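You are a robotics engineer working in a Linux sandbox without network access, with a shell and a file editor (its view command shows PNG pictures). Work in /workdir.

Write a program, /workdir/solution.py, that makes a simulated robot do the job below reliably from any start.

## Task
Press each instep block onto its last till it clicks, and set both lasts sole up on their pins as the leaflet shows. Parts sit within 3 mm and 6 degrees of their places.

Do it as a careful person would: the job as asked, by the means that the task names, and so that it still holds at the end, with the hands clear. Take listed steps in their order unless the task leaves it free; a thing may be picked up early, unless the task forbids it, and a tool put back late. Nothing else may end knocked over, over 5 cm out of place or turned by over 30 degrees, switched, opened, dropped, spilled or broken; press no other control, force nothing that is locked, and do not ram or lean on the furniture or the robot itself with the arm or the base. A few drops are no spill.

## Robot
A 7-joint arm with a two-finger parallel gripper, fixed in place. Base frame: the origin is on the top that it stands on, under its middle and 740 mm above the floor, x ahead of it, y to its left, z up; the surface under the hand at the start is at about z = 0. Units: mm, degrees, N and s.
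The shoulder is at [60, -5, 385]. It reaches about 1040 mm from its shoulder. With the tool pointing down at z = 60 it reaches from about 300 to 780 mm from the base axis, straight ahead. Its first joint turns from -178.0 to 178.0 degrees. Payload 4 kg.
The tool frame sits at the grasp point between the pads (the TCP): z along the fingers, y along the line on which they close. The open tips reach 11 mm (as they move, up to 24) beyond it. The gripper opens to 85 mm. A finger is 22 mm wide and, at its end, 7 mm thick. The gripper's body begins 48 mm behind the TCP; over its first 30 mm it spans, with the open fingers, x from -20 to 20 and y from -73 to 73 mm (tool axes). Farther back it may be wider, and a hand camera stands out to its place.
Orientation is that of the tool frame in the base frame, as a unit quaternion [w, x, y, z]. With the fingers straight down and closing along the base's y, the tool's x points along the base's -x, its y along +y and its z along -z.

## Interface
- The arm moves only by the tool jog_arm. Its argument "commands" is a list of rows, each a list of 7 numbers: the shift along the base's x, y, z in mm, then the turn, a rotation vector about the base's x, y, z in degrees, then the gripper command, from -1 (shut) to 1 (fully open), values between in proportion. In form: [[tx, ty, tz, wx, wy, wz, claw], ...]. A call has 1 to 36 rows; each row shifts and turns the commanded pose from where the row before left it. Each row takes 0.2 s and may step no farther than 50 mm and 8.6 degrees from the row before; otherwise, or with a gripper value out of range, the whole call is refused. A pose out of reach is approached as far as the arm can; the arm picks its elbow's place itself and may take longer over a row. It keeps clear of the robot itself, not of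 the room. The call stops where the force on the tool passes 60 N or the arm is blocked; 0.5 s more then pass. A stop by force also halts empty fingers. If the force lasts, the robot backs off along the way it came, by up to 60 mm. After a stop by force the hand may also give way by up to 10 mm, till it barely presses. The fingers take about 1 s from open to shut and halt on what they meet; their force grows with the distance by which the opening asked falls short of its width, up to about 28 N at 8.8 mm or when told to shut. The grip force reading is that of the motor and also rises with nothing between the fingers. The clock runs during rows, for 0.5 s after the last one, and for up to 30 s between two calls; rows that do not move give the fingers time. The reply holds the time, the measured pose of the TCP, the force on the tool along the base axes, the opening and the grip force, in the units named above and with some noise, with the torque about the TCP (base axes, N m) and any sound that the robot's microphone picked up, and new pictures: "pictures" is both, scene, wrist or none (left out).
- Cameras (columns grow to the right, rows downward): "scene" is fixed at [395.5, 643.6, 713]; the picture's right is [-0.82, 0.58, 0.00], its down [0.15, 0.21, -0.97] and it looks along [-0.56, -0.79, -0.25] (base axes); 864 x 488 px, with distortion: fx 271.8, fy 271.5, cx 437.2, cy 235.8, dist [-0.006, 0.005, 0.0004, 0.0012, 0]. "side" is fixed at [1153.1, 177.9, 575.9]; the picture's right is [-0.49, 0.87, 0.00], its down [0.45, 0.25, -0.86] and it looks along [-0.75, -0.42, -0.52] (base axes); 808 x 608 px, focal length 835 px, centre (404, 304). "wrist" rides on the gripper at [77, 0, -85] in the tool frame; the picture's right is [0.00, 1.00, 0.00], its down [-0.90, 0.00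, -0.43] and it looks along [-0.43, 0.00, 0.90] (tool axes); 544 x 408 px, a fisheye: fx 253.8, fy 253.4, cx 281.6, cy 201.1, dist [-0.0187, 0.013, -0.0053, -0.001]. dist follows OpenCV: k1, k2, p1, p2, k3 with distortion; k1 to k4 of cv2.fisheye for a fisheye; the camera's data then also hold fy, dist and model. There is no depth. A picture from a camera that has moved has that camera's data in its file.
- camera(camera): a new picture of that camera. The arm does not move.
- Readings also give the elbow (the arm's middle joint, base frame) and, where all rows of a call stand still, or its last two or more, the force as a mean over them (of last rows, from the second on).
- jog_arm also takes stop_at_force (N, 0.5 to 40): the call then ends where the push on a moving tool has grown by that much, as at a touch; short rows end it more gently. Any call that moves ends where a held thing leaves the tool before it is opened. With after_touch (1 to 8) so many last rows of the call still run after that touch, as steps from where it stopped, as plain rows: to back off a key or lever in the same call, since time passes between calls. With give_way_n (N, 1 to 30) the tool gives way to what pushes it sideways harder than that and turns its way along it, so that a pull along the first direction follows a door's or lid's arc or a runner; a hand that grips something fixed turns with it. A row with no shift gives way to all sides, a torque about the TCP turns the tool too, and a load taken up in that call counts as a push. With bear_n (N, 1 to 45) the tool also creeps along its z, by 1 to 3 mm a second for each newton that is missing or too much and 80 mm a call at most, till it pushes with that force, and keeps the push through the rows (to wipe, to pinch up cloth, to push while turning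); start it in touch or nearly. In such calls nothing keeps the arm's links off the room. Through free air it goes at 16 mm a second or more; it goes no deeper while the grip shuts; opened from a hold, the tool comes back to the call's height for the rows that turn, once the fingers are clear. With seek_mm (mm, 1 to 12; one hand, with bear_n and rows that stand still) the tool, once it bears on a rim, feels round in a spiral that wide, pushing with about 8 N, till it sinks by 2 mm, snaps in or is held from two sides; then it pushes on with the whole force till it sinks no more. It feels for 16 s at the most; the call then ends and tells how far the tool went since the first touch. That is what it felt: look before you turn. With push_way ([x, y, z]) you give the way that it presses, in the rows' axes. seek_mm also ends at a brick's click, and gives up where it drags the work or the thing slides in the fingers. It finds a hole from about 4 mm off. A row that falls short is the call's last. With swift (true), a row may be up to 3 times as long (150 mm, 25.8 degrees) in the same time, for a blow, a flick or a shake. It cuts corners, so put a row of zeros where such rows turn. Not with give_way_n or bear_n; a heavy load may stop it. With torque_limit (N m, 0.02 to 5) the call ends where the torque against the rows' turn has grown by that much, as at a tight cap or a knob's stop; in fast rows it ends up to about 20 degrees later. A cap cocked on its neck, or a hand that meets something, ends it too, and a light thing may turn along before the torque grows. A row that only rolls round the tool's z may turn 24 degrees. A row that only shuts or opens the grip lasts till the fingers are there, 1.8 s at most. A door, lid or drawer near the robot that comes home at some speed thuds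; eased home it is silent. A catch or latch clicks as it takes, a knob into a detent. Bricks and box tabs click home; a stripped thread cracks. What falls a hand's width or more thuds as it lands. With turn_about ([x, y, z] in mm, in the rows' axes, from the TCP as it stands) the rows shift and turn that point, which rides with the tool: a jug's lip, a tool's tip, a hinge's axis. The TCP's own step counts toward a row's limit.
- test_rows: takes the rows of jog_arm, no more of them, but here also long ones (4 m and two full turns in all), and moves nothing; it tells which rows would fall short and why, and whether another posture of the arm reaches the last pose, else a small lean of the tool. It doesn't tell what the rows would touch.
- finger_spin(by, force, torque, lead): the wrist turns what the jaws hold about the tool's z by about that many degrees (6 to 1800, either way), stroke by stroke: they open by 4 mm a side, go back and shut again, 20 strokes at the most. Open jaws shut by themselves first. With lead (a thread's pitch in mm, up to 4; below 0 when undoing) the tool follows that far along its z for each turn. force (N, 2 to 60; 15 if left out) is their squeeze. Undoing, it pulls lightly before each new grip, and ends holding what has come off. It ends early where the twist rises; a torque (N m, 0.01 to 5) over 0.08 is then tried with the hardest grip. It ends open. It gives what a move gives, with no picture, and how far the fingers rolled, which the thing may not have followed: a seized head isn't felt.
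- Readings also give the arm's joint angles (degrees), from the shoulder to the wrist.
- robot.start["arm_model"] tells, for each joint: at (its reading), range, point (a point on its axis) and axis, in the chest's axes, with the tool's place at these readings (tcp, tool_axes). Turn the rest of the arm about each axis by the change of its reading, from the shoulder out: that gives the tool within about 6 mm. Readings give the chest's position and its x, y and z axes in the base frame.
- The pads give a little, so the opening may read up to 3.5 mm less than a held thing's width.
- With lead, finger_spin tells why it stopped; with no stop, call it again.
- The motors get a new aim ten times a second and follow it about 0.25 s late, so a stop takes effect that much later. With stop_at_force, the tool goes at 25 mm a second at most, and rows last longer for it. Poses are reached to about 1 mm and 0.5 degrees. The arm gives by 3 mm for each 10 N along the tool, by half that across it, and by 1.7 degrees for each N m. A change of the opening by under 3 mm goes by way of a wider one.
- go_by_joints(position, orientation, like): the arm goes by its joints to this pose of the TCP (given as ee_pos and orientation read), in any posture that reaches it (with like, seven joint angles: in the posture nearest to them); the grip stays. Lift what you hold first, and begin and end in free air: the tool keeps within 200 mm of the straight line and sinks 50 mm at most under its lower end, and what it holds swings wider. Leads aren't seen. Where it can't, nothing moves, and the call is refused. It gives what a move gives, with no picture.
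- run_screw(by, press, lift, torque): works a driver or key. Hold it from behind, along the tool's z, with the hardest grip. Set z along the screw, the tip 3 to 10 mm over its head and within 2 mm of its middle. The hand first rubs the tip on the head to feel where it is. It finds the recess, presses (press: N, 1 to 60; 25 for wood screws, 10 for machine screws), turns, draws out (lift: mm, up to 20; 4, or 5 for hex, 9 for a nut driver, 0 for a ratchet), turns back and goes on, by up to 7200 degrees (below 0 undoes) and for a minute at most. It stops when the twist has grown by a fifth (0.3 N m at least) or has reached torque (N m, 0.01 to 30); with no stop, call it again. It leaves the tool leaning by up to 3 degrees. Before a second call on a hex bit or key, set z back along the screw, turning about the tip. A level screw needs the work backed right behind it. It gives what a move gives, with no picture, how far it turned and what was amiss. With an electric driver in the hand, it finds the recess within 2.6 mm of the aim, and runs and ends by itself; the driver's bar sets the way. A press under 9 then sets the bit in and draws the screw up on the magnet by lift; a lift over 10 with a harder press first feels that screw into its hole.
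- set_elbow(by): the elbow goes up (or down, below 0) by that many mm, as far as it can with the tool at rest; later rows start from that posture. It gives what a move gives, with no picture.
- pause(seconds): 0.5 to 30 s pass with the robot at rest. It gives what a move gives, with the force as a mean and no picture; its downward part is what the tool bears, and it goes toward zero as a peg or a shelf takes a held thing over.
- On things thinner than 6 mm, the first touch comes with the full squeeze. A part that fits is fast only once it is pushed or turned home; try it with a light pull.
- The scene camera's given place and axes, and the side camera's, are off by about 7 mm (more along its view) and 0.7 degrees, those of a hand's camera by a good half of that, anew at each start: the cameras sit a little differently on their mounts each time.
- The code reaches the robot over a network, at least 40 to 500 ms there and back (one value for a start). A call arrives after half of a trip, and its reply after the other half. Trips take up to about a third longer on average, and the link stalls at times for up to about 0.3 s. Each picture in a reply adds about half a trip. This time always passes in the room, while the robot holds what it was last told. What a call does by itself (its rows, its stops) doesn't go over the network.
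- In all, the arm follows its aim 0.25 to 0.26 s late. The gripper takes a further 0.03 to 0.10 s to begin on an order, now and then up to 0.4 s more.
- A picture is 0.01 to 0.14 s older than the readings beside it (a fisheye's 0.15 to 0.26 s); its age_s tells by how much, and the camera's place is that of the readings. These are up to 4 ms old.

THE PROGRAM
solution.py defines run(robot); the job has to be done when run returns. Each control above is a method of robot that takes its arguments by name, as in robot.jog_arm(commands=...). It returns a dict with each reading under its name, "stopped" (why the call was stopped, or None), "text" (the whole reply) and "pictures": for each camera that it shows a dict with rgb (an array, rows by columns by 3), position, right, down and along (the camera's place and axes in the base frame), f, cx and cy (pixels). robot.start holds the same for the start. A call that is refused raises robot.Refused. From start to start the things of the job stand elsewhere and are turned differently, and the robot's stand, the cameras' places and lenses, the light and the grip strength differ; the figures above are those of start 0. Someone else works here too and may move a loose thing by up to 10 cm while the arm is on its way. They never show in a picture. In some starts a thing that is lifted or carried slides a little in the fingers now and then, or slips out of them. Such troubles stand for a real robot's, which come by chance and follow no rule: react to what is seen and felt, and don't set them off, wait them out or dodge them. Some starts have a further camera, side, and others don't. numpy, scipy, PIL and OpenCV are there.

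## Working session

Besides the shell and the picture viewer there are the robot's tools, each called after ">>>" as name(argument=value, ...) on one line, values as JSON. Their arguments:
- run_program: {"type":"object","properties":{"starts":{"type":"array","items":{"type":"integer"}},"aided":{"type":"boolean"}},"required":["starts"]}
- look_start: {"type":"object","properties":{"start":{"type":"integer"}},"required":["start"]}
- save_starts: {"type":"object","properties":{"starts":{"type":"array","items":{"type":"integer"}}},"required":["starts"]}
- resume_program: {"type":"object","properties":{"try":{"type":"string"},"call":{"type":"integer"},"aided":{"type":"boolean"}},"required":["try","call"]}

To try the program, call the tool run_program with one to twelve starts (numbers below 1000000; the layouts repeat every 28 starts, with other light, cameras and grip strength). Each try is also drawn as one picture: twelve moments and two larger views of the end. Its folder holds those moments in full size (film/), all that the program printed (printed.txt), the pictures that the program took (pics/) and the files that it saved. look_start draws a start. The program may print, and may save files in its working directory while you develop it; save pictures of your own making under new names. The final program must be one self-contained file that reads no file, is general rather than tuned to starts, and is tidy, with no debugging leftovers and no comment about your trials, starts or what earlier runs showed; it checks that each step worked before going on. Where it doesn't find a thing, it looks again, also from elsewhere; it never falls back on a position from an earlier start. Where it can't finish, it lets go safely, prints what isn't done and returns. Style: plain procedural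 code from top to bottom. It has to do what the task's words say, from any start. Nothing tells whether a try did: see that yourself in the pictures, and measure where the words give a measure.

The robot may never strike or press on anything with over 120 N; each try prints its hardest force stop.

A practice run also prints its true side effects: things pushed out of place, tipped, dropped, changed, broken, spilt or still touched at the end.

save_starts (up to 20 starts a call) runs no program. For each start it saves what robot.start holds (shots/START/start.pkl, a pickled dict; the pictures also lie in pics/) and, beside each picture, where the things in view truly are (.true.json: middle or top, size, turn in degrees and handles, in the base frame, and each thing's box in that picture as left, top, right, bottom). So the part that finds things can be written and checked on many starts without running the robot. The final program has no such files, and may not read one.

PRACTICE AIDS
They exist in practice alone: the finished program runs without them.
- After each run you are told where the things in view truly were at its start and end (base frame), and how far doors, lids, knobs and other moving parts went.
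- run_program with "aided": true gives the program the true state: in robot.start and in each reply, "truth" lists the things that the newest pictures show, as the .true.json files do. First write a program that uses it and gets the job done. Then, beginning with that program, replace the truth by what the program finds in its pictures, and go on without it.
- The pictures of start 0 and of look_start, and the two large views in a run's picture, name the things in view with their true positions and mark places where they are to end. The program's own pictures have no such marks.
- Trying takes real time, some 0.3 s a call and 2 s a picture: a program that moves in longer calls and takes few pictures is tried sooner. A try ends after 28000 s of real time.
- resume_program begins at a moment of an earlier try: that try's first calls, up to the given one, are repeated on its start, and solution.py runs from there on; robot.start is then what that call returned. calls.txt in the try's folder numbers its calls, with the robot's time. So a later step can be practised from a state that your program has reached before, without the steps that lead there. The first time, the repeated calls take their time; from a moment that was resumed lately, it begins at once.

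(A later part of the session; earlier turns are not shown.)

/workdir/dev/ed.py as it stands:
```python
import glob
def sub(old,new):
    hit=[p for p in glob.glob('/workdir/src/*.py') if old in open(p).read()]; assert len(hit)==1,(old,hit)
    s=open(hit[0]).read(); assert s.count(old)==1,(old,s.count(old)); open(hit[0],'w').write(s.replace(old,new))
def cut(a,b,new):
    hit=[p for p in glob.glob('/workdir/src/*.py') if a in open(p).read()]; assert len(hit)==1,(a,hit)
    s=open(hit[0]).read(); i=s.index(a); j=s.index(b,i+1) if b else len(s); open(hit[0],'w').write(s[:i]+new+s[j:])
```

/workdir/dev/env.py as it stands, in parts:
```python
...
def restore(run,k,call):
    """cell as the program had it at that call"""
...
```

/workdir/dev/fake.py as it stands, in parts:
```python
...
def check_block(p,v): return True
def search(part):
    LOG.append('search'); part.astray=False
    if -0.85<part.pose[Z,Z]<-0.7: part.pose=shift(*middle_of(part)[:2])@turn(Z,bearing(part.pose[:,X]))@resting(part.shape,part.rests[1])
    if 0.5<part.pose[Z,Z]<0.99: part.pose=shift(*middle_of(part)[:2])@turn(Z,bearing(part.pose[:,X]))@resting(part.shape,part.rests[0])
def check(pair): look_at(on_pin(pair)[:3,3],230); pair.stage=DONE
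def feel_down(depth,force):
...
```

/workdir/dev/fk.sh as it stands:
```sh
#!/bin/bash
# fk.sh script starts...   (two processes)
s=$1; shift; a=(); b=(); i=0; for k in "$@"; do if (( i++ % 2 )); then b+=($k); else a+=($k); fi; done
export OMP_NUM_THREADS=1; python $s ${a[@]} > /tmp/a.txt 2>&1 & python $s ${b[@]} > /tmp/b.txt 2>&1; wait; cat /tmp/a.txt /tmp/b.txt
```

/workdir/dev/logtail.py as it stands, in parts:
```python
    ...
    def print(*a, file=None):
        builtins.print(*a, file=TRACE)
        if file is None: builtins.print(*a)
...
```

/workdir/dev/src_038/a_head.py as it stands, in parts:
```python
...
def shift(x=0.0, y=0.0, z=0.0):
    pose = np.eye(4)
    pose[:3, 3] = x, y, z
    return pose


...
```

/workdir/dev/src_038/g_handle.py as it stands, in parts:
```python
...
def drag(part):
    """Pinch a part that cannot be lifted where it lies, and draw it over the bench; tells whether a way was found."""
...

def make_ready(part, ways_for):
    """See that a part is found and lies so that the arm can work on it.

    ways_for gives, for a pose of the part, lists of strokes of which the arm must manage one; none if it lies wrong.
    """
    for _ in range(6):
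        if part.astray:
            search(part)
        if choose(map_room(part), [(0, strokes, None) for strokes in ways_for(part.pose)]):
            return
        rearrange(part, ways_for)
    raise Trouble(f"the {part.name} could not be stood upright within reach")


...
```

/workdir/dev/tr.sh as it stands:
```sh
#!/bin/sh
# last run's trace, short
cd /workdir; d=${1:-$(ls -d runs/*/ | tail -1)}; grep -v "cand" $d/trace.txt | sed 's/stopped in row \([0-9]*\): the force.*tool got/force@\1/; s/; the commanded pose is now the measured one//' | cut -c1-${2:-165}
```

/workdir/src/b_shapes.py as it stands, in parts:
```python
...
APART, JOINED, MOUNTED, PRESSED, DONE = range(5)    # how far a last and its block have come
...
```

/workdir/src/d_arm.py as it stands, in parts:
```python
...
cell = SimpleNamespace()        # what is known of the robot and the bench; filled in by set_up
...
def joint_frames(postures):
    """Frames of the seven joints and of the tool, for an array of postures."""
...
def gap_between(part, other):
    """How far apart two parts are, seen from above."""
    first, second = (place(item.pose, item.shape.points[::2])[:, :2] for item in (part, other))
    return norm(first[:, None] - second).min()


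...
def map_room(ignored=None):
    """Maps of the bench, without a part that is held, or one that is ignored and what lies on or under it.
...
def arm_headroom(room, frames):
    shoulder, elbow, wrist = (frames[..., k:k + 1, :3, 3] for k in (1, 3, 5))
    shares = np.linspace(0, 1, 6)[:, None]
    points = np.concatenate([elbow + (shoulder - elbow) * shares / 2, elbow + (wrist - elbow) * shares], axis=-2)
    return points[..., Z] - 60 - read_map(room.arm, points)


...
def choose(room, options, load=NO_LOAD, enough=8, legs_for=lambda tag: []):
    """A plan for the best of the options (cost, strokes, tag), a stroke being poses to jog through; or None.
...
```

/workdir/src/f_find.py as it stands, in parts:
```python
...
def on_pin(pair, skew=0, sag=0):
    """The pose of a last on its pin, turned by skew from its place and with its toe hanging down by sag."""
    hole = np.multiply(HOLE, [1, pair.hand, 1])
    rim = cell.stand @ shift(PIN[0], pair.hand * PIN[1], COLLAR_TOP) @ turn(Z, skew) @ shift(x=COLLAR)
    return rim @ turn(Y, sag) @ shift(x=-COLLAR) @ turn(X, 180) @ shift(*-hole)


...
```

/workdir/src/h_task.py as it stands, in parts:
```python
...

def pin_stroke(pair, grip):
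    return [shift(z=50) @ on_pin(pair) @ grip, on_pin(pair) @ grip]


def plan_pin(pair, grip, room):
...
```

View /workdir/runs/039_start5614/film.png

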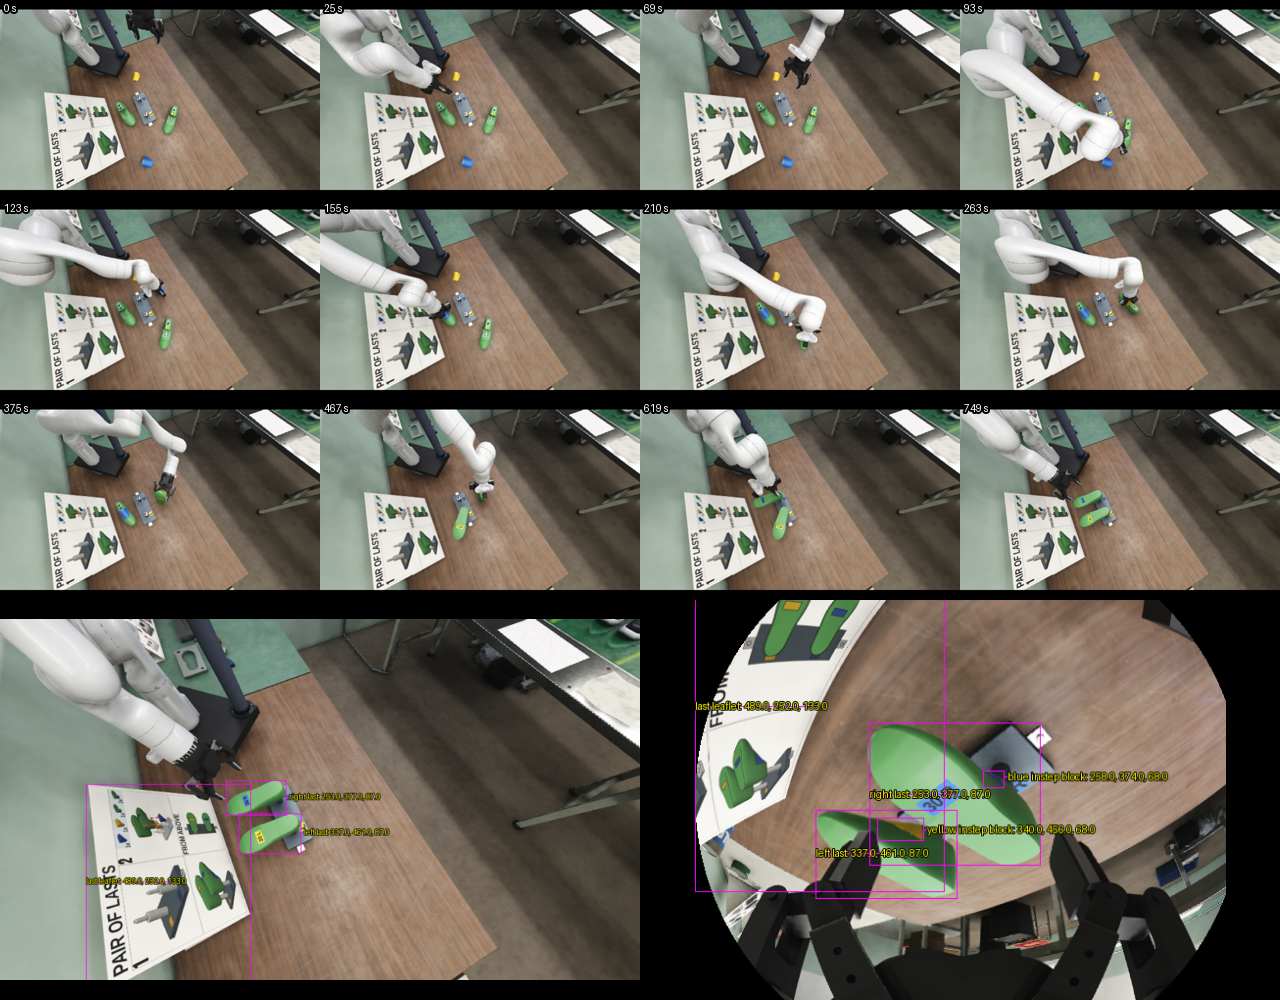

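```bash
cd /workdir; cat dev/calls.py; OMP_NUM_THREADS=1 python dev/calls.py 39 5614 140 192 | cut -c1-260
```

```text
exec(open('/workdir/dev/env.py').read())
run_,k,a,b=map(int,sys.argv[1:5]); log=load(run_,k)
for i in range(a,min(b+1,len(log))):
    n,kk,r=log[i]
    if isinstance(r,str): print(i,n,r); continue
    rows=np.array(kk.get('commands',[[0]*7]))
    print(i,n[:3],len(rows),rows[:,:3].sum(0).round(1),kk.get('stop_at_force',''),'pos',r['ee_pos'],'F',r['ft_force'],'T',r['wrist_torque'],'gap',r['finger_gap'],(r['stopped'] or '')[:25],'t',r['time_s'])
    if len(sys.argv)>5 and kk.get('pictures'): print('    ',[(t['name'],t['centre'],t['yaw'],t['tilt']) for t in r.get('truth',[]) if sys.argv[5] in t['name']])
140 jog 19 [  0.   0. -36.] 7 pos [322.4, 475.1, 111.0] F [0.6, -2.3, 3.2] T [0.02, 0.1, 0.03] gap 58.9  t 415.7
141 jog 7 [0. 0. 0.]  pos [322.2, 475.1, 111.0] F [0.0, -0.8, 0.0] T [-0.04, 0.05, 0.03] gap 74.7  t 418.5
142 jog 12 [ 28.7 -29.2  80.1]  pos [351.6, 446.6, 188.0] F [-0.4, 0.6, 0.1] T [-0.01, -0.02, 0.01] gap 74.7  t 421.5
143 jog 7 [0. 0. 0.]  pos [351.5, 446.6, 187.8] F [-0.1, 0.5, 0.6] T [0.04, -0.02, 0.0] gap 85.2  t 425.2
144 go_ 1 [0 0 0]  pos [329.3, 416.5, 230.9] F [0.1, -0.2, -0.5] T [0.0, -0.04, -0.02] gap 85.2  t 427.5
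145 go_ 1 [0 0 0]  pos [257.7, 384.6, 155.4] F [-0.7, 0.2, 0.9] T [-0.01, -0.03, 0.0] gap 85.2  t 430.0
146 go_ 1 [0 0 0]  pos [299.1, 368.3, 167.9] F [-0.9, 0.1, 0.1] T [-0.01, 0.06, 0.01] gap 85.2  t 432.6
147 go_ 1 [0 0 0]  pos [317.6, 346.8, 122.5] F [0.0, 0.5, 0.2] T [0.0, 0.0, -0.02] gap 85.2  t 433.9
148 jog 2 [0. 0. 0.]  pos [317.4, 346.9, 122.8] F [0.4, -0.7, -0.9] T [0.03, 0.01, 0.01] gap 85.2  t 434.9
149 jog 4 [  1.7   2.1 -34.7] 10 pos [318.6, 348.2, 88.0] F [0.3, 0.3, 0.3] T [0.01, 0.02, 0.03] gap 85.2  t 437.5
150 jog 9 [  3.4   5.2 -59.7] 10 pos [322.0, 353.7, 28.2] F [-0.7, -0.1, -0.7] T [-0.01, -0.02, 0.06] gap 85.2  t 440.9
151 jog 7 [0. 0. 0.]  pos [321.9, 353.5, 28.6] F [-0.3, -0.1, 1.7] T [0.04, -0.19, 0.01] gap 58.5  t 443.5
152 jog 6 [ 0.1 -0.1 34.7]  pos [322.3, 354.3, 63.0] F [0.3, 0.4, -2.5] T [-0.04, 0.02, 0.01] gap 58.5  t 445.3
153 jog 34 [-214.5  186.     0.3]  pos [107.3, 538.8, 63.1] F [-0.8, 0.4, -2.8] T [-0.05, -0.04, 0.0] gap 58.5  t 454.5
154 jog 2 [0. 0. 0.]  pos [107.3, 538.9, 63.3] F [-0.8, 0.2, -3.9] T [0.01, 0.0, 0.03] gap 58.5  t 455.5
155 jog 5 [ -0.6   2.1 -27.2] 10 pos [106.6, 540.3, 36.3] F [0.1, -0.5, -2.8] T [0.05, 0.04, 0.0] gap 58.5  t 459.5
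156 jog 10 [  0.   0. -18.] 4 pos [106.9, 541.1, 28.2] F [0.1, 0.5, -1.4] T [-0.01, -0.03, 0.02] gap 58.5 stopped in row 8: the for t 461.6
157 jog 7 [0. 0. 0.]  pos [106.9, 541.1, 28.2] F [0.4, 0.3, -1.0] T [0.01, 0.01, 0.01] gap 85.1  t 464.0
158 jog 13 [ 8.6  5.1 79.4]  pos [115.7, 546.7, 107.4] F [-0.4, 0.1, 0.5] T [0.02, -0.01, 0.0] gap 85.1  t 467.2
159 jog 7 [0. 0. 0.]  pos [115.7, 546.6, 107.3] F [-0.6, 0.0, 0.5] T [-0.05, 0.01, 0.01] gap 85.1  t 499.2
160 jog 3 [ 0.   0.  12.2]  pos [116.2, 545.2, 119.6] F [0.1, -0.1, 0.4] T [0.04, 0.02, 0.0] gap 85.1  t 500.5
161 go_ 1 [0 0 0]  pos [120.1, 545.5, 139.9] F [-0.4, -0.2, 0.2] T [0.01, 0.01, 0.03] gap 85.1  t 502.6
162 go_ 1 [0 0 0]  pos [117.9, 495.6, 146.1] F [0.7, -0.3, 0.6] T [0.0, 0.01, 0.0] gap 85.1  t 505.1
163 go_ 1 [0 0 0]  pos [86.5, 522.5, 183.0] F [0.6, -0.1, 0.6] T [0.01, 0.01, -0.03] gap 85.1  t 507.7
164 go_ 1 [0 0 0]  pos [70.2, 518.8, 118.4] F [-0.2, 0.4, -0.2] T [0.01, 0.03, 0.01] gap 85.1  t 508.8
165 jog 3 [-0.  -0.2 -6.8]  pos [70.0, 518.2, 111.6] F [-0.2, -0.5, 0.2] T [0.01, 0.04, 0.0] gap 85.1  t 510.0
166 jog 2 [0. 0. 0.]  pos [70.0, 518.2, 111.8] F [0.3, 0.6, 0.2] T [-0.01, -0.03, 0.02] gap 85.1  t 511.1
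167 jog 4 [ 14.    8.3 -31.3] 10 pos [84.5, 525.8, 79.6] F [-0.1, -0.5, 0.4] T [0.01, -0.01, -0.02] gap 85.1  t 513.8
168 jog 8 [ 23.1  14.4 -52.6] 10 pos [107.2, 540.2, 27.3] F [-0.3, -0.2, 0.9] T [0.03, 0.02, -0.02] gap 85.1  t 517.2
169 jog 7 [0. 0. 0.]  pos [107.0, 540.3, 27.6] F [-0.6, -0.2, 1.7] T [-0.08, -0.11, 0.0] gap 56.9  t 519.8
170 jog 6 [ 0.6 -0.1 34.4]  pos [107.4, 540.6, 61.6] F [-0.8, 0.2, -3.8] T [0.02, -0.05, 0.03] gap 56.9  t 521.6
171 go_ 1 [0 0 0]  pos [105.8, 595.3, 66.3] F [-0.8, -0.5, -2.9] T [0.02, -0.01, -0.04] gap 56.9  t 526.5
172 go_ 1 [0 0 0]  pos [108.7, 629.6, 78.9] F [-0.8, 0.3, -3.3] T [0.05, 0.02, -0.03] gap 56.9  t 529.5
173 go_ 1 [0 0 0]  pos [120.9, 636.0, 94.2] F [0.5, 0.7, -2.6] T [-0.02, 0.02, 0.02] gap 56.9  t 532.5
174 go_ 1 [0 0 0]  pos [137.8, 609.8, 109.4] F [-0.1, 0.5, -2.1] T [0.0, -0.03, -0.02] gap 56.9  t 535.4
175 jog 2 [0. 0. 0.]  pos [137.9, 609.8, 109.5] F [0.2, 0.0, -2.4] T [0.02, 0.01, 0.03] gap 56.9  t 536.5
176 jog 6 [ -1.7  -1.3 -33.3] 10 pos [136.7, 608.8, 76.2] F [-0.3, -0.5, -2.4] T [0.0, 0.0, -0.02] gap 56.9  t 540.9
177 jog 10 [  0.   0. -18.] 4 pos [136.1, 608.5, 71.4] F [-0.3, 0.1, -3.0] T [0.0, -0.01, 0.04] gap 56.9 stopped in row 5: the for t 542.5
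178 jog 7 [0. 0. 0.]  pos [136.2, 608.5, 71.4] F [-0.5, -0.5, -0.2] T [0.02, -0.02, -0.03] gap 75.1  t 544.9
179 jog 26 [15.4  1.5 38.3]  pos [151.4, 610.3, 109.7] F [-0.1, 0.1, 0.4] T [-0.02, 0.01, 0.02] gap 75.1  t 550.7
180 jog 6 [  0.2  -0.3 -38. ]  pos [151.4, 609.8, 72.6] F [0.1, 0.2, 0.3] T [-0.02, 0.0, -0.02] gap 75.1  t 552.5
181 jog 3 [ 0.2  0.2 -0.9]  pos [151.5, 609.9, 71.5] F [0.4, -0.3, -0.5] T [0.03, -0.01, -0.03] gap 75.1  t 553.8
182 jog 7 [0. 0. 0.]  pos [151.8, 610.0, 71.6] F [0.3, -0.3, -0.3] T [-0.02, -0.01, -0.01] gap 58.3  t 556.2
183 jog 6 [-0.2  0.  35.1]  pos [151.7, 609.9, 106.5] F [-0.1, -0.9, -2.6] T [0.01, -0.04, -0.02] gap 58.3  t 558.0
184 jog 36 [  14.5 -142.3   54.6]  pos [165.6, 467.7, 160.5] F [0.1, -0.2, -4.3] T [-0.01, -0.01, 0.0] gap 58.3  t 566.2
185 jog 18 [ 73.4 -76.3   0.1]  pos [239.0, 391.7, 161.3] F [-0.6, 0.5, -2.7] T [0.05, 0.02, 0.0] gap 58.3  t 570.4
186 jog 2 [0. 0. 0.]  pos [239.0, 391.7, 161.2] F [-0.3, -0.3, -2.8] T [0.02, 0.02, -0.01] gap 58.3  t 571.4
187 jog 4 [  0.8   1.  -16.2]  pos [239.6, 392.5, 144.6] F [-0.6, -0.2, -2.7] T [0.04, -0.01, 0.04] gap 58.3  t 574.6
188 jog 19 [  0.   0. -36.] 7 pos [239.6, 392.4, 111.1] F [-0.2, -1.1, -3.1] T [0.04, 0.01, 0.04] gap 58.3 stopped in row 19: the fo t 579.4
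189 jog 7 [0. 0. 0.]  pos [239.6, 392.4, 111.1] F [0.0, 1.0, 0.9] T [0.0, -0.01, 0.01] gap 75.9  t 581.8
190 jog 11 [ 31.3 -28.5  79.4]  pos [250.3, 378.0, 162.8] F [0.1, -1.1, 0.1] T [0.01, -0.04, 0.02] gap 75.9 stopped in row 8: the arm t 583.9
191 jog 7 [0. 0. 0.]  pos [250.3, 378.1, 162.8] F [0.4, 0.4, -0.7] T [0.0, 0.01, 0.0] gap 85.2  t 586.1
192 jog 3 [ 0.   0.  14.3]  pos [250.5, 378.4, 176.4] F [-1.0, 0.8, -0.5] T [-0.01, -0.01, 0.06] gap 85.2  t 587.4
```

```bash
cd /workdir; cat dev/env.py; cat > dev/c1.py <<'EOF'
exec(open('/workdir/dev/env.py').read())
log=restore(39,5614,186)
for i in list(range(140,156))+list(range(183,193)):
    r=log[i][2]
    print(i,np.round(r['joint angles']),np.round(r['elbow']),[(t['name'],t['centre'],t['yaw']) for t in r.get('truth',[]) if t['name']=='left last'] if log[i][1].get('pictures') else '')
room=map_room()
for i in (186,188,190,192):
    q=np.array(log[i][2]['joint angles']); f=joint_frames(q[None]); print(i,arm_headroom(room,f).round(), f[0,3,:3,3].round(), f[0,5,:3,3].round())
print(cell.stand, cell.leaflet)
EOF
OMP_NUM_THREADS=1 python dev/c1.py; ls runs/039_start5614/film
```

```text
import pickle,json,glob,time,sys
for f in sorted(glob.glob('/workdir/src/[a-z]_*.py')): exec(compile(open(f).read(),f,'exec'))
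np.set_printoptions(precision=2,suppress=True,linewidth=170)
def overlay(view,mount,items,size=400,reach=3,zoom=True):
    O=[o for shape,pose in items for o in outline(view,mount,shape,pose)]; A=np.concatenate([o[2] for o in O]) if O and zoom else np.array([[12,204.],[532,204]])
    c=(A.min(0)+A.max(0))/2; h=(A.max(0)-A.min(0)).max()/2+12; k=size/2/h
    M=np.array([[k,0,size/2-k*c[0]],[0,k,size/2-k*c[1]]]); im=cv2.warpAffine(view.rgb,M,(size,size),flags=cv2.INTER_CUBIC).clip(0,255).astype(np.uint8)
    for col,bl,at,n in O:
        off,ok=find_edges(view,col,at,n,reach)
        for a,nn,o,g in zip(at,n,off,ok):
            p=np.round((a*k+M[:,2])*8).astype(int); cv2.circle(im,tuple(p),8,(255,255,255) if g else (255,0,255),-1,cv2.LINE_AA,3)
            if g: cv2.line(im,tuple(p),tuple(np.round(((a+nn*o)*k+M[:,2])*8).astype(int)),(255,0,0),1,cv2.LINE_AA,3)
    return im
def sheet(ims,cols=4,out='/workdir/v/a.png'):
    ims=list(ims)+[ims[0]*0]*(-len(ims)%cols)
    cv2.imwrite(out,np.vstack([np.hstack(ims[i:i+cols]) for i in range(0,len(ims),cols)])[...,::-1])
def start(k): return pickle.load(open(f'/workdir/shots/{k%28}/start.pkl','rb'))
def truth(k): return {t['name']:t for f in glob.glob(f'/workdir/shots/{k%28}/pics/*.true.json') for t in json.load(open(f))['things']}
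I4=np.eye(4)
def rundir(run,k=None):
    return sorted(glob.glob(f'/workdir/runs/{run:03d}_start'+('*' if k is None else str(k))))[0]
def load(run,k=None): return pickle.load(open(rundir(run,k)+'/log.pkl','rb'))
def logviews(log):
    g=white_balance(next(r['pictures']['wrist'] for _,_,r in log if not isinstance(r,str) and 'wrist' in r.get('pictures',{}))); out=[]
    for i,(n,k,r) in enumerate(log):
        if k.get('pictures') and not isinstance(r,str):
            v=make_view(r['pictures']['wrist'],(toolof(r)@CAMERA)[:3,3],g); v.call=i; v.reply=r; out.append(v)
    return out
def plain(v,items=(),mount=I4,txt=''):
    im=v.rgb.clip(0,255).astype(np.uint8).copy()
    for shape,pose in items:
        c=draw_shape(v,mount,shape,pose)[0]; cv2.drawContours(im,cv2.findContours(c,cv2.RETR_EXTERNAL,cv2.CHAIN_APPROX_NONE)[0],-1,(255,0,255),1)
    cv2.putText(im,f'{getattr(v,"call","")} {txt}',(3,18),0,.6,(255,255,0),2); return im
class Replay:
    class Refused(Exception): pass
    def __init__(s,log,upto=None): s.log=log; s.start=log[0][2]; s.i=0; s.upto=upto or len(log)-1
    def __getattr__(s,name):
        def call(**k):
            s.i+=1
            if s.i>s.upto: raise KeyboardInterrupt('end of log')
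            n,kk,r=s.log[s.i]; cell.calls=s.i
            if n!=name or bool(kk.get('pictures'))!=bool(k.get('pictures')): raise KeyboardInterrupt(f'diverged at {s.i}')
            if isinstance(r,str): raise s.Refused(r)
            return r
        return call
def surveylog(k): return load(17 if k<2 else 18 if k<14 else 19 if k<26 else 20,k)
def toolof(r):
    T=shift(*r['ee_pos']); T[:3,:3]=Rotation.from_quat(np.roll(r['orientation'],-1)).as_matrix(); return T
_t=open('/workdir/dev/logtail.py').read(); exec(_t[:_t.index('_run = run')])
def restore(run,k,call):
    """cell as the program had it at that call"""
    log=load(run,k); set_up(SimpleNamespace(start=log[0][2])); S,cell.wood=pickle.load(open(rundir(run,k)+'/states.pkl','rb')); s=S[call]
    cell.reading=log[call][2]; cell.calls=call
    for key in ('mount','stand','leaflet','grip','claw'): setattr(cell,key,s[key])
    for p,(pose,astray) in zip(cell.parts,s['parts']):
        p.pose,p.astray=pose,astray
        if p.name==s['held']: cell.held=p
    for p,st in zip(cell.pairs,s['stages']): p.stage=st; p.last.shape=p.whole if st>=JOINED else p.bare
    return log
140 [  23.   61.  -41.   90.   14.   36. -102.] [403. 135. 592.] 
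141 [  23.   61.  -41.   90.   14.   36. -102.] [402. 136. 593.] 
142 [ 17.  54. -44.  88.  10.  47. -99.] [387.  95. 635.] 
143 [ 17.  54. -44.  88.  10.  47. -99.] [387.  95. 635.] 
144 [  18.   48.  -45.   89.   11.   56. -102.] [356.  88. 671.] 
145 [  46.   42.   -7.  101.  -18.   47. -118.] [264. 198. 699.] 
146 [  74.   36.   31.  114.  -45.   37. -135.] [138. 238. 723.] 
147 [  75.   42.   31.  115.  -46.   30. -134.] [142. 275. 694.] 
148 [  75.   42.   31.  115.  -46.   30. -134.] [141. 272. 697.] [('left last', [338.0, 461.0, 87.0], 45.0)]
149 [  71.   46.   26.  116.  -50.   24. -130.] [164. 290. 678.] 
150 [  65.   54.   18.  113.  -56.   17. -124.] [207. 307. 629.] 
151 [  65.   54.   18.  113.  -56.   17. -124.] [204. 306. 635.] 
152 [  69.   50.   24.  114.  -53.   23. -128.] [178. 298. 655.] 
153 [ 81.  57.  -2.  83.  -3.  43. -50.] [117. 347. 615.] 
154 [ 81.  57.  -2.  83.  -3.  43. -50.] [117. 347. 615.] [('left last', [354.0, 509.0, 87.0], 96.0)]
155 [ 80.  61.  -4.  80.  -4.  43. -49.] [128. 362. 590.] 
183 [ 52. 102. -92.  19.  37. 101. 109.] [327. 314. 303.] 
184 [ 47.  71. -60.  67.  37.  88. -51.] [335. 287. 530.] 
185 [  14.   50.  -49.  113.   18.   27. -111.] [372.  76. 659.] 
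186 [  14.   50.  -49.  113.   18.   27. -111.] [372.  76. 659.] [('left last', [354.0, 509.0, 87.0], 96.0)]
187 [  15.   53.  -48.  113.   19.   26. -109.] [383.  78. 644.] 
188 [  17.   56.  -44.  113.   20.   23. -108.] [395.  96. 623.] 
189 [  17.   56.  -44.  113.   20.   23. -108.] [395.  96. 623.] 
190 [  11.   51.  -50.  112.   16.   31. -105.] [382.  55. 652.] 
191 [  11.   51.  -50.  112.   16.   31. -105.] [381.  56. 650.] 
192 [  10.   50.  -51.  111.   15.   33. -104.] [379.  48. 659.] 
186 [[331. 304. 277. 515. 487. 460. 331. 286. 241. 262. 283. 271.]] [372.  80. 656.] [344. 298. 430.]
188 [[-1443.   269.   246.   222.   464.   441. -1443.   244.   196.   214.   199.   217.]] [396. 101. 617.] [351. 298. 377.]
190 [[-1413. -1439.   270.   509.   482.   456. -1413.   278.   234.   191.   213.   235.]] [383.  63. 647.] [367. 287. 428.]
192 [[-1404. -1431.   277.   515.   487.   460. -1404.   288.   245.   235.   225.   249.]] [377.  57. 656.] [368. 287. 441.]
[[  0.71   0.71  -0.   251.02]
 [ -0.71   0.71  -0.   463.81]
 [  0.     0.     1.     0.02]
 [  0.     0.     0.     1.  ]] [[  0.71   0.71  -0.   485.98]
 [ -0.71   0.71  -0.   257.57]
 [  0.     0.     1.     0.02]
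 [  0.     0.     0.     1.  ]]
00_0s.png
01_25s.png
02_69s.png
03_93s.png
04_123s.png
05_155s.png
06_210s.png
07_263s.png
08_375s.png
09_467s.png
10_619s.png
11_749s.png
```

```bash
cd /workdir; for k in 5608 5619; do echo == $k; sh dev/tr.sh runs/039_start$k | cut -c1-200 | grep -B12 -A10 "missed"; done
```

```text
== 5608
   89 -- jog_arm stopped in row 2: the held thing left the tool [] 0.0
  101 track blue block 0.00 [ 866. -159.   16.] err [ 6.5 94.  -0.2] yaw 0.4 tilt 0.0/0
  101 track blue block 0.00 [ 866. -159.   16.] err [ 6.5 94.  -0.2] yaw 0.4 tilt 0.0/0
join: the blue block is no longer where it was
  101 STEP let_go
  103 STEP join blue
  108 drag blue block [ 0.5   0.06 -0.87] [-114.91   96.42]
  112 track blue block 0.84 [ 860. -253.   16.] err [-0.2 -0.3 -0.2] yaw 0.4 tilt 0.0/0
  117 -- jog_arm force@9 [] 22.3
  130 track blue block 0.99 [ 829. -190.   16.] err [ 0.3 -0.5 -0.2] yaw 0.1 tilt 0.0/0
  133 -- jog_arm stopped in row 4: the held thing left the tool [] 0.1
  133 gap 0.1
join: the fingers missed the blue block
  133 STEP let_go
  135 STEP join blue
  146 track blue block 1.00 [ 843. -206.   16.] err [ 0.   0.3 -0.2] yaw 0.8 tilt 0.0/0
  150 gap 47.5
  151 level 20 59.13
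  153 grip blue block 0.91 [569. -29.  51.] err [ 0.5  0.6 -0.2] yaw -0.0 tilt 0.1/0 [ 0.17 -0.7  -0.32 -0.1  -0.03 -0.17] 1 True
  156 -- jog_arm force@6 [] 47.5
  156 touch -0.01
  164 track blue block 1.00 [569. -30.  16.] err [-0.1  0.1 -0.2] yaw -0.1 tilt 0.0/0
  168 gap 48.3
== 5619
   47 track yellow block 0.98 [  50. -430.   16.] err [ 0.4  0.4 -0.2] yaw -0.1 tilt 0.0/0
   53 gap 47.8
   54 level 31 134.65
   56 grip yellow block 0.92 [ 584. -346.  119.] err [ 0.  -0.5  0.5] yaw -0.6 tilt 4.2/4 [ 1.39  1.76  5.3  -0.24  3.83  0.87] 1 True
   56 track left last 1.00 [ 611. -325.   35.] err [0.1 0.  0.3] yaw -0.6 tilt 0.0/0
   60 -- jog_arm None ['heard: snap'] 44.4
   60 seat True 0.09 [-2.2, 1.8, 6.1]
   63 track left last 0.80 [ 612. -325.   35.] err [-0.5  0.2  0.3] yaw -0.5 tilt 0.0/0
   63 block yellow 1 5410 0.99 0.0
   63 STEP join blue
   66 track blue block 1.00 [ 806. -285.   16.] err [-0.8 -0.3 -0.2] yaw 0.4 tilt 0.0/0
   70 gap 33.6
join: the fingers missed the blue block
   70 STEP let_go
   72 STEP join blue
   82 track blue block 0.98 [ 823. -284.   16.] err [ 0.  -0.2 -0.2] yaw 0.6 tilt 0.0/0
   86 gap 46.0
   87 level 13 60.0
   89 grip blue block 0.88 [ 691. -151.   50.] err [-0.7 -0.8 -0.3] yaw -0.2 tilt 0.2/1 [ 0.5  -0.84  0.86 -0.49  0.05 -0.83] 1 True
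   91 -- jog_arm force@6 [] 46.0
   91 touch -0.43
   97 track blue block 0.95 [ 690. -149.   16.] err [-0.5 -0.3 -0.2] yaw -0.1 tilt 0.0/0
  101 gap 47.9
```

```bash
cd /workdir; sh dev/tr.sh runs/039_start5609 | cut -c1-170 | head -190
```

```text
    0 STEP survey
   28 STEP join yellow
   33 track yellow block 0.94 [  12. -298.   16.] err [ 0.4  0.2 -0.2] yaw -0.3 tilt 0.0/0
   36 gap 48.1
   37 level 31 134.67
   39 grip yellow block 0.90 [ 527. -169.  123.] err [-0.3  0.3  0.2] yaw -0.6 tilt 0.8/0 [ 0.93  0.89 -0.32  0.61 -0.38 -0.94] 1 True
   39 track left last 0.98 [ 532. -213.   35.] err [ 0.7 -0.3  0.3] yaw -0.6 tilt 0.0/0
   43 -- jog_arm None ['heard: snap'] 48.1
   43 seat True 0.3 [-2.8, 1.1, 10.3]
   46 track left last 0.87 [ 533. -213.   35.] err [0.5 0.8 0.3] yaw 0.3 tilt 0.0/0
   46 block yellow 1 3588 0.99 0.0
   46 STEP join blue
   50 track blue block 0.92 [ 644. -318.   16.] err [ 0.1  0.4 -0.2] yaw 0.3 tilt 0.0/0
   53 gap 48.5
   54 level 23 130.94
   55 -- jog_arm stopped in row 24: the held thing left the tool ['heard: thud'] 0.1
join: the blue block slipped out of the fingers
   55 STEP let_go
   56 STEP join blue
   61 drag blue block [ 0.06  0.3  -0.95] [100.   0.]
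   66 track blue block 0.92 [ 370. -334.   16.] err [-0.3  0.3 -0.2] yaw 0.1 tilt 0.0/0
   71 -- jog_arm force@4 [] 0.1
   79 drag blue block [ 0.02  0.31 -0.95] [100.   0.]
   83 track blue block 0.94 [ 381. -329.   16.] err [-0.4 -0.1 -0.2] yaw -0.3 tilt 0.0/0
   87 -- jog_arm stopped in row 6: the held thing left the tool [] 0.0
   95 drag blue block [-0.    0.31 -0.95] [50.  0.]
   99 track blue block 0.86 [ 404. -325.   16.] err [ 0.   0.3 -0.2] yaw -0.1 tilt 0.0/0
  104 -- jog_arm force@5 [] 0.0
  112 drag blue block [-0.03  0.31 -0.95] [50.  0.]
  116 track blue block 0.95 [ 415. -323.   16.] err [-0.4 -0.2 -0.2] yaw -0.2 tilt 0.0/0
  131 drag blue block [-0.13  0.28 -0.95] [50.  0.]
  135 track blue block 0.74 [ 455. -319.   16.] err [ 0.1 -0.6 -0.2] yaw -0.7 tilt 0.0/0
  139 -- jog_arm stopped in row 2: the held thing left the tool [] 0.0
  146 drag blue block [-0.09  0.3  -0.95] [50.  0.]
  150 track blue block 0.89 [ 443. -321.   16.] err [-0.6 -0.7 -0.2] yaw -0.6 tilt 0.0/0
  154 -- jog_arm force@2 [] 0.0
join: the blue block could not be stood upright within reach
  156 STEP let_go
  157 STEP join blue
  162 drag blue block [-0.1   0.29 -0.95] [50.  0.]
  166 track blue block 0.89 [ 443. -321.   16.] err [-0.6  0.5 -0.2] yaw -0.4 tilt 0.0/0
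  180 track left last 0.79 [ 532. -214.   35.] err [0.3 0.2 0.3] yaw 0.4 tilt 0.0/0
  180 block yellow 1 7017 0.99 0.01
  183 gap 58.0
  184 level 7 67.7
  186 grip left last 0.52 [ 571. -145.   69.] err [-0.2  1.  -0.1] yaw -0.2 tilt 0.5/2 [-5.36  0.87  1.48 -0.23  0.72  1.36] 7 True
  189 -- jog_arm force@6 [] 57.2
  189 touch 0.52
  198 track blue block 1.00 [ 479. -324.   16.] err [-0.1 -0.1 -0.2] yaw -0.4 tilt 0.0/0
  201 gap 35.3
  202 -- jog_arm stopped in row 4: the held thing left the tool [] 0.0
join: the blue block slipped out of the fingers
  202 STEP let_go
  204 STEP join blue
  215 track blue block 0.71 [ 463. -323.   16.] err [-0.9  0.4 -0.2] yaw 0.5 tilt 0.0/0
  219 gap 39.4
  220 -- jog_arm stopped in row 4: the held thing left the tool [] 0.1
join: the blue block slipped out of the fingers
  220 STEP let_go
  222 STEP join blue
  233 track blue block 0.78 [ 460. -324.   16.] err [-0.8 -0.3 -0.2] yaw 0.1 tilt 0.0/0
  239 gap 31.2
join: the fingers missed the blue block
  239 STEP let_go
  241 STEP join blue
  248 drag blue block [-0.01  0.31 -0.95] [150.   0.]
  252 track blue block 0.75 [ 452. -320.   16.] err [-0.2  0.2 -0.2] yaw -0.0 tilt 0.0/0
  256 -- jog_arm force@2 [] 0.1
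  264 drag blue block [-0.01  0.31 -0.95] [150.   0.]
  268 track blue block 0.73 [ 445. -319.   16.] err [-0.6 -0.4 -0.2] yaw 0.2 tilt 0.0/0
  272 -- jog_arm stopped in row 12: the held thing left the tool [] 0.1
  284 track blue block 1.00 [ 523. -317.   16.] err [-0.3 -0.2 -0.2] yaw -0.2 tilt 0.0/0
  288 gap 48.0
  289 level 21 134.53
  290 -- jog_arm stopped in row 11: the held thing left the tool [] 0.2
join: the blue block slipped out of the fingers
  290 STEP let_go
  291 STEP join blue
  302 track blue block 0.82 [ 460. -327.   16.] err [ 0.   0.1 -0.2] yaw -0.4 tilt 0.0/0
  305 gap 33.2
join: the fingers missed the blue block
  305 STEP let_go
  307 STEP join blue
  319 track blue block 0.82 [ 445. -332.   16.] err [-0.8  0.3 -0.2] yaw -0.4 tilt 0.0/0
  324 gap 50.0
  325 -- jog_arm stopped in row 4: the held thing left the tool [] 0.1
join: the blue block slipped out of the fingers
  325 STEP let_go
  327 STEP join blue
  338 track blue block 0.78 [ 444. -333.   16.] err [-0.3  0.6 -0.2] yaw 0.2 tilt 0.0/0
  341 gap 46.4
  342 level 15 123.57
  344 grip blue block 0.88 [ 411. -108.   51.] err [ 0.6 -0.4  0.1] yaw -0.3 tilt 0.5/0 [-1.2  -1.21 -0.62 -0.04  0.67 -0.35] 1 True
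  348 -- jog_arm force@6 [] 46.4
  348 touch 0.75
  353 track blue block 1.00 [ 410. -110.   16.] err [-0.3 -0.  -0.2] yaw 0.0 tilt 0.0/0
  357 gap 47.8
  358 level 20 134.63
  360 grip blue block 0.92 [ 187. -356.  123.] err [-0.1 -0.5  1.2] yaw 0.5 tilt 0.9/1 [-0.25 -1.13 -0.11 -0.33  0.96  0.03] 1 True
  360 track right last 0.93 [ 217. -368.   35.] err [-0.3 -0.3  0.3] yaw 0.4 tilt 0.0/0
  364 -- jog_arm force@9 ['heard: snap'] 47.8
  364 seat True 0.31 [-0.6, -0.5, 0.8]
  367 track right last 0.86 [ 217. -368.   35.] err [-0.1 -0.   0.3] yaw 0.5 tilt 0.0/0
  367 block blue 1 5435 0.97 0.01
  367 STEP mount yellow
  374 track left last 0.87 [ 570. -150.   35.] err [0.  0.7 0.3] yaw 0.2 tilt 0.0/0
  374 block yellow 1 5758 0.99 0.0
  377 gap 57.2
  378 level 21 109.7
  380 grip left last 0.52 [ 530. -110.  133.] err [-0.9 -0.7  1.1] yaw -172.4 tilt 91.8/90 [-3.17  0.3   2.3   0.71  1.97  0.63] 7 True
  383 -- jog_arm force@4 [] 56.3
  383 touch 3.17
  389 gap 59.0
  390 level 29 167.73
  391 -- jog_arm stopped in row 26: the held thing left the tool [] 0.2
mount: the left last slipped out of the fingers
  391 STEP let_go
  393 STEP mount yellow
  398 check left last 0.00 [ 415. -314.   86.] err [-144.2  -67.6   63.8] yaw -170.0 tilt 176.0/156 0.0 [-0.  0. -0.  0. -0. -0.]
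  404 track left last 0.94 [ 559. -246.   24.] err [0.  0.  1.1] yaw 179.7 tilt 156.1/156
  407 gap 58.3
  408 level 15 167.73
  410 grip left last 0.80 [ 416. -311.  140.] err [-0.5  0.2  0.3] yaw -179.9 tilt 179.1/179 [ 0.32  1.38  0.07  1.04  0.2  -0.21] 1 True
  413 -- jog_arm force@16 [] 57.6
  413 pin 7.94 [0.5, 0.7, -1.6] [-0.04, -0.03, 0.0]
  414 level 4 167.71
  416 grip left last 0.80 [ 415. -312.  128.] err [0.3 0.4 0.8] yaw -179.9 tilt 177.5/177 [-2.41 -0.12 -9.95 -0.15  2.55  1.09] 1 True
  419 pin -0.91 [-0.3, -1.0, 3.8] [0.07, 0.05, -0.01]
  421 STEP mount blue
  427 track right last 0.89 [ 217. -368.   35.] err [ 0.2 -0.1  0.3] yaw 0.5 tilt 0.0/0
  427 block blue 1 5819 0.97 0.01
  431 gap 57.1
  432 level 38 180.72
  433 -- jog_arm stopped in row 14: the held thing left the tool [] 0.0
mount: the right last slipped out of the fingers
  433 STEP let_go
  434 STEP mount blue
  439 check right last 0.00 [ 296. -314.   86.] err [ 89.9 148.4  63.8] yaw 81.0 tilt 176.0/156 0.0 [-0. -0. -0.  0. -0. -0.]
  446 check right last 0.00 [ 296. -314.   86.] err [ 89.9 148.4  63.8] yaw 81.0 tilt 176.0/156 0.0 [-0. -0. -0.  0. -0. -0.]
  456 check right last 0.00 [ 296. -314.   86.] err [ 89.9 148.4  63.8] yaw 81.0 tilt 176.0/156 0.0 [-0. -0. -0.  0. -0. -0.]
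  464 check right last 0.00 [ 296. -314.   86.] err [ 89.9 148.4  63.8] yaw 81.0 tilt 176.0/156 0.0 [-0. -0. -0.  0. -0. -0.]
  464 drag right last [ 0.25  0.06 -0.97] [-114.91   96.42]
  469 track right last 0.93 [ 206. -461.   23.] err [0.3 0.6 0.6] yaw -179.9 tilt 155.7/156
  483 check right last 0.00 [ 296. -314.   86.] err [204.9  51.4  63.8] yaw 81.0 tilt 176.0/156 0.0 [-0. -0. -0.  0. -0. -0.]
  488 track right last 0.76 [  92. -365.   23.] err [0.6 0.2 0.1] yaw -179.9 tilt 156.6/156
  491 gap 58.4
  492 level 22 167.73
  493 -- jog_arm stopped in row 16: the held thing left the tool [] 0.0
mount: the right last slipped out of the fingers
  493 STEP let_go
  494 STEP mount blue
  500 check right last 0.03 [ 271. -308.   87.] err [73.3 -0.6 60.9] yaw 171.6 tilt 176.2/108 -13.42 [-11.37   4.8    0.09  -0.41  -0.51  -0.04]
  500 block blue 1 810 0.89 0.06
  500 turn right last (0, -0.97, 0.23) (0, 0.52, -0.85) 0
  500 turn right last (0, -0.97, 0.23) (0, -0.52, -0.85) 222
  505 track right last 0.96 [ 198. -308.   26.] err [ 0.  -0.3 -0.2] yaw -180.0 tilt 106.3/108
  505 block blue 1 2409 0.94 0.02
  508 gap 69.3
  509 level 21 89.93
  511 grip right last 0.65 [  50. -352.   82.] err [ 0.3 -1.5 -0.3] yaw -1.2 tilt 32.7/33 [-0.67 -0.3  -0.35 -1.12  0.5  -0.43] 1 True
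  515 -- jog_arm force@6 [] 69.3
  515 touch -0.16
  526 check right last 0.00 [ 296. -314.   86.] err [236.9  33.4  52.8] yaw 8.0 tilt 176.0/0 0.0 [-0. -0. -0.  0. -0. -0.]
  526 block blue 1 4233 0.94 0.02
  530 track right last 0.88 [  59. -348.   35.] err [ 0.  -0.5  0.3] yaw 0.4 tilt 0.0/0
  530 block blue 1 5758 0.97 0.01
  535 gap 57.2
  536 level 29 109.7
  537 -- jog_arm None ['heard: pop'] 44.2
mount: the blue block popped off its last
  537 STEP let_go
  538 -- jog_arm stopped in row 9: the held thing left the tool [] 0.0
let_go: the right last slipped out of the fingers
  538 STEP set_down_anyhow
  540 STEP join blue
  546 block blue 0 3003 0.93 0.01
  550 track blue block 1.00 [ -14. -430.   55.] err [ 1.8 -0.3  0.9] yaw 0.7 tilt 1.2/0
  554 gap 47.5
  556 level 6 129.3
  558 grip blue block 0.78 [ -57. -434.  122.] err [-0.5  0.1  0.1] yaw 0.3 tilt 1.5/1 [-1.46 -1.05  0.58 -0.28 -1.3  -0.01] 1 True
  558 track right last 0.95 [  -9. -432.   35.] err [-0.2  0.5  0.3] yaw 0.4 tilt 0.0/0
  562 -- jog_arm None ['heard: snap'] 47.5
  562 seat True 0.42 [0.2, 3.2, 8.9]
  565 track right last 0.91 [  -9. -431.   35.] err [-0.2 -0.2  0.3] yaw 0.5 tilt 0.0/0
  565 block blue 1 3421 0.96 0.01
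  565 STEP mount blue
  569 track right last 0.87 [  -9. -431.   35.] err [-0.2  0.1  0.3] yaw 0.5 tilt 0.0/0
  569 block blue 1 5852 0.97 0.01
  572 gap 56.8
  573 level 19 109.7
```

```bash
cd /workdir; cat > /tmp/e.py <<'EOF'
exec(open('/workdir/dev/ed.py').read())
sub('''def pin_stroke(pair, grip):
    return [shift(z=50) @ on_pin(pair) @ grip, on_pin(pair) @ grip]
''','''def pin_stroke(pair, grip):
    tool = on_pin(pair) @ grip
    return [shift(z=50) @ tool, tool, tool @ shift(z=-90)]
''')
sub('''def make_ready(part, ways_for):
''','''def is_overhung(part):
    """Whether a mounted last juts out over a part, which therefore cannot be lifted where it lies."""
    return any(pair.stage >= MOUNTED and pair is not part.pair and gap_between(part, pair.last) < 10
               for pair in cell.pairs)


def make_ready(part, ways_for):
''')
sub('''            search(part)
        if choose(map_room(part), [(0, strokes, None) for strokes in ways_for(part.pose)]):
''','''            search(part)
        if is_overhung(part) and drag(part):
            continue
        if choose(map_room(part), [(0, strokes, None) for strokes in ways_for(part.pose)]):
''')
EOF
python /tmp/e.py; sed -n 60,80p dev/fake.py; (time bash dev/fk.sh dev/fake.py $(seq 0 27)) > /tmp/all.txt 2>&1; cat /tmp/all.txt
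```

```text
  for k in map(int,sys.argv[1:]):
    F=setup(k); t=time.time(); run(F)
    print(k,' '.join(LOG),'calls',F.n,'gj',F.gj,'top %d carry %d off %d margin %d  %.0fs'%(F.top,F.carry,F.off,F.minm,time.time()-t),flush=True)
0 L26/134 L40/134 L26/109 -153 L29/167 L26/109 -153 L33/167 calls 88 gj 16 top 0 carry 2810 off 0 margin 19  16s
2 move yellow br226 L10/58 L35/129 L36/134 L23/109 -153 L39/167 L23/109 -153 L34/167 calls 111 gj 26 top 0 carry 2955 off 0 margin 13  26s
4 move left r326 L34/61 L40/134 L28/131 L32/109 -153 L33/167 L28/109 -153 L28/167 calls 108 gj 24 top 0 carry 2931 off 0 margin 14  24s
6 move left r801 L21/69 L33/129 L11/129 L24/122 -153 L28/167 L36/138 -153 L30/167 calls 106 gj 21 top 0 carry 2921 off 0 margin 6  21s
8 L18/129 move right r269 L19/63 move blue br804 DRAG search L39/131 L32/109 -153 L29/167 L21/109 -153 L35/167 calls 117 gj 25 top 0 carry 3082 off 0 margin 13  22s
10 move left r654 L25/61 move yellow br252 L9/58 L41/148 move right r256 L26/143 L21/129 L44/109 -153 L31/167 L19/109 -153 L45/209 calls 135 gj 29 top 0 carry 3482 off 0 margin 10  28s
12 L24/134 move right r265 L12/60 L45/134 L19/109 -153 L42/167 L41/109 -153 L34/167 calls 110 gj 24 top 0 carry 2894 off 0 margin 8  23s
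14 move left r697 L26/67 L28/129 move blue br780 L28/122 L23/134 L40/109 -153 L51/167 DRAG search move right r433 L17/187 JOINTS -153 JOINTS calls 152 gj 40 top 201 carry 3588 off 0 margin 7  90s
16 move yellow br259 L8/58 L37/134 move blue br832 L16/69 L19/134 L29/109 -153 L29/167 DRAG search L35/180 -153 L32/167 calls 124 gj 22 top 0 carry 3680 off 0 margin 10  24s
18 move left r575 L9/66 move yellow br259 L8/58 L37/134 L31/134 L24/109 -153 L42/167 L39/181 -153 L32/178 calls 127 gj 29 top 0 carry 3783 off 0 margin 6  27s
20 move left r332 L38/63 move yellow br730 L13/58 L27/129 move right r689 L25/68 move blue br274 L10/146 L31/129 L19/109 -153 L40/167 L29/109 -153 L43/177 calls 140 gj 25 top 0 carry 3323 off 0 margin 15  31s
22 L38/134 L33/129 L22/109 -153 L28/167 L26/109 -153 L33/167 calls 91 gj 19 top 0 carry 2954 off 0 margin 13  19s
24 move yellow br275 L9/58 L36/134 L32/134 L25/109 -153 L28/167 L37/181 -153 L45/207 calls 108 gj 23 top 0 carry 3542 off 0 margin 10  23s
26 move yellow br257 L9/58 L35/134 move right r249 L18/79 move blue br793 L13/85 L22/129 L46/139 -153 L40/167 L24/164 -153 L31/167 calls 142 gj 35 top 0 carry 4010 off 0 margin 9  33s
1 move yellow br263 L9/58 L36/134 L28/129 L24/109 -153 L28/167 L40/181 -153 L33/209 calls 108 gj 23 top 0 carry 3177 off 0 margin 8  21s
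3 move left r760 L18/60 move yellow br271 L8/58 L34/129 L32/134 L22/109 -153 L43/167 L39/181 -153 L33/193 calls 114 gj 17 top 0 carry 3744 off 0 margin 13  26s
5 move yellow br241 L13/58 L40/129 move right r275 L19/89 L38/129 L30/109 -153 L42/167 L23/109 -153 L37/167 calls 122 gj 26 top 0 carry 3508 off 0 margin 11  28s
7 L35/134 move right r368 L25/74 move blue br798 L12/59 L40/134 L33/109 -153 L43/167 L21/109 -153 L34/167 calls 119 gj 23 top 0 carry 3462 off 0 margin 17  24s
9 L31/134 L23/131 L22/109 -153 L28/167 L38/180 -153 L32/176 calls 89 gj 16 top 0 carry 3068 off 0 margin 11  17s
11 L30/134 move blue br766 L18/59 L23/134 L25/109 -153 L44/167 DRAG search L21/109 -153 L30/167 calls 110 gj 21 top 0 carry 2717 off 0 margin 10  33s
13 L28/134 move right r340 L26/61 move blue br758 L13/58 L36/134 L41/133 -153 L28/167 L21/109 -153 L34/167 calls 128 gj 33 top 0 carry 3756 off 0 margin 8  26s
15 L28/134 move right r398 L23/61 move blue br755 L19/95 L37/134 L39/138 -153 L33/167 L20/109 -153 L35/167 calls 116 gj 21 top 0 carry 4002 off 0 margin 6  37s
17 L35/134 L27/134 L45/139 -153 L38/167 L28/109 -153 L35/167 calls 93 gj 17 top 0 carry 3506 off 0 margin 12  38s
19 move yellow br265 L13/58 L30/134 move blue br798 L12/59 L22/134 L32/109 -153 L29/167 L37/173 -153 L31/167 calls 117 gj 22 top 0 carry 3910 off 0 margin 9  23s
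21 L20/129 move right r265 L13/60 move blue br833 L19/60 L21/129 L30/122 -153 L28/167 L32/109 -153 L42/176 calls 114 gj 21 top 0 carry 2923 off 0 margin 15  25s
23 move yellow br246 L9/59 L35/129 move right r341 L32/61 L43/134 L48/109 -153 L44/167 L23/109 -153 L33/167 calls 129 gj 33 top 0 carry 3273 off 0 margin 8  40s
25 move yellow br254 L11/58 L37/134 move right r272 L17/151 move blue br764 L12/58 L43/134 L26/109 -153 L43/167 L52/181 -153 L31/176 calls 132 gj 24 top 0 carry 4355 off 0 margin 11  28s
27 move yellow br240 L13/59 L31/134 L32/134 L46/156 -153 L42/167 L25/109 -153 L34/167 calls 99 gj 15 top 0 carry 4149 off 0 margin 10  37s

real	6m46.236s
user	13m9.837s
sys	0m2.051s
```

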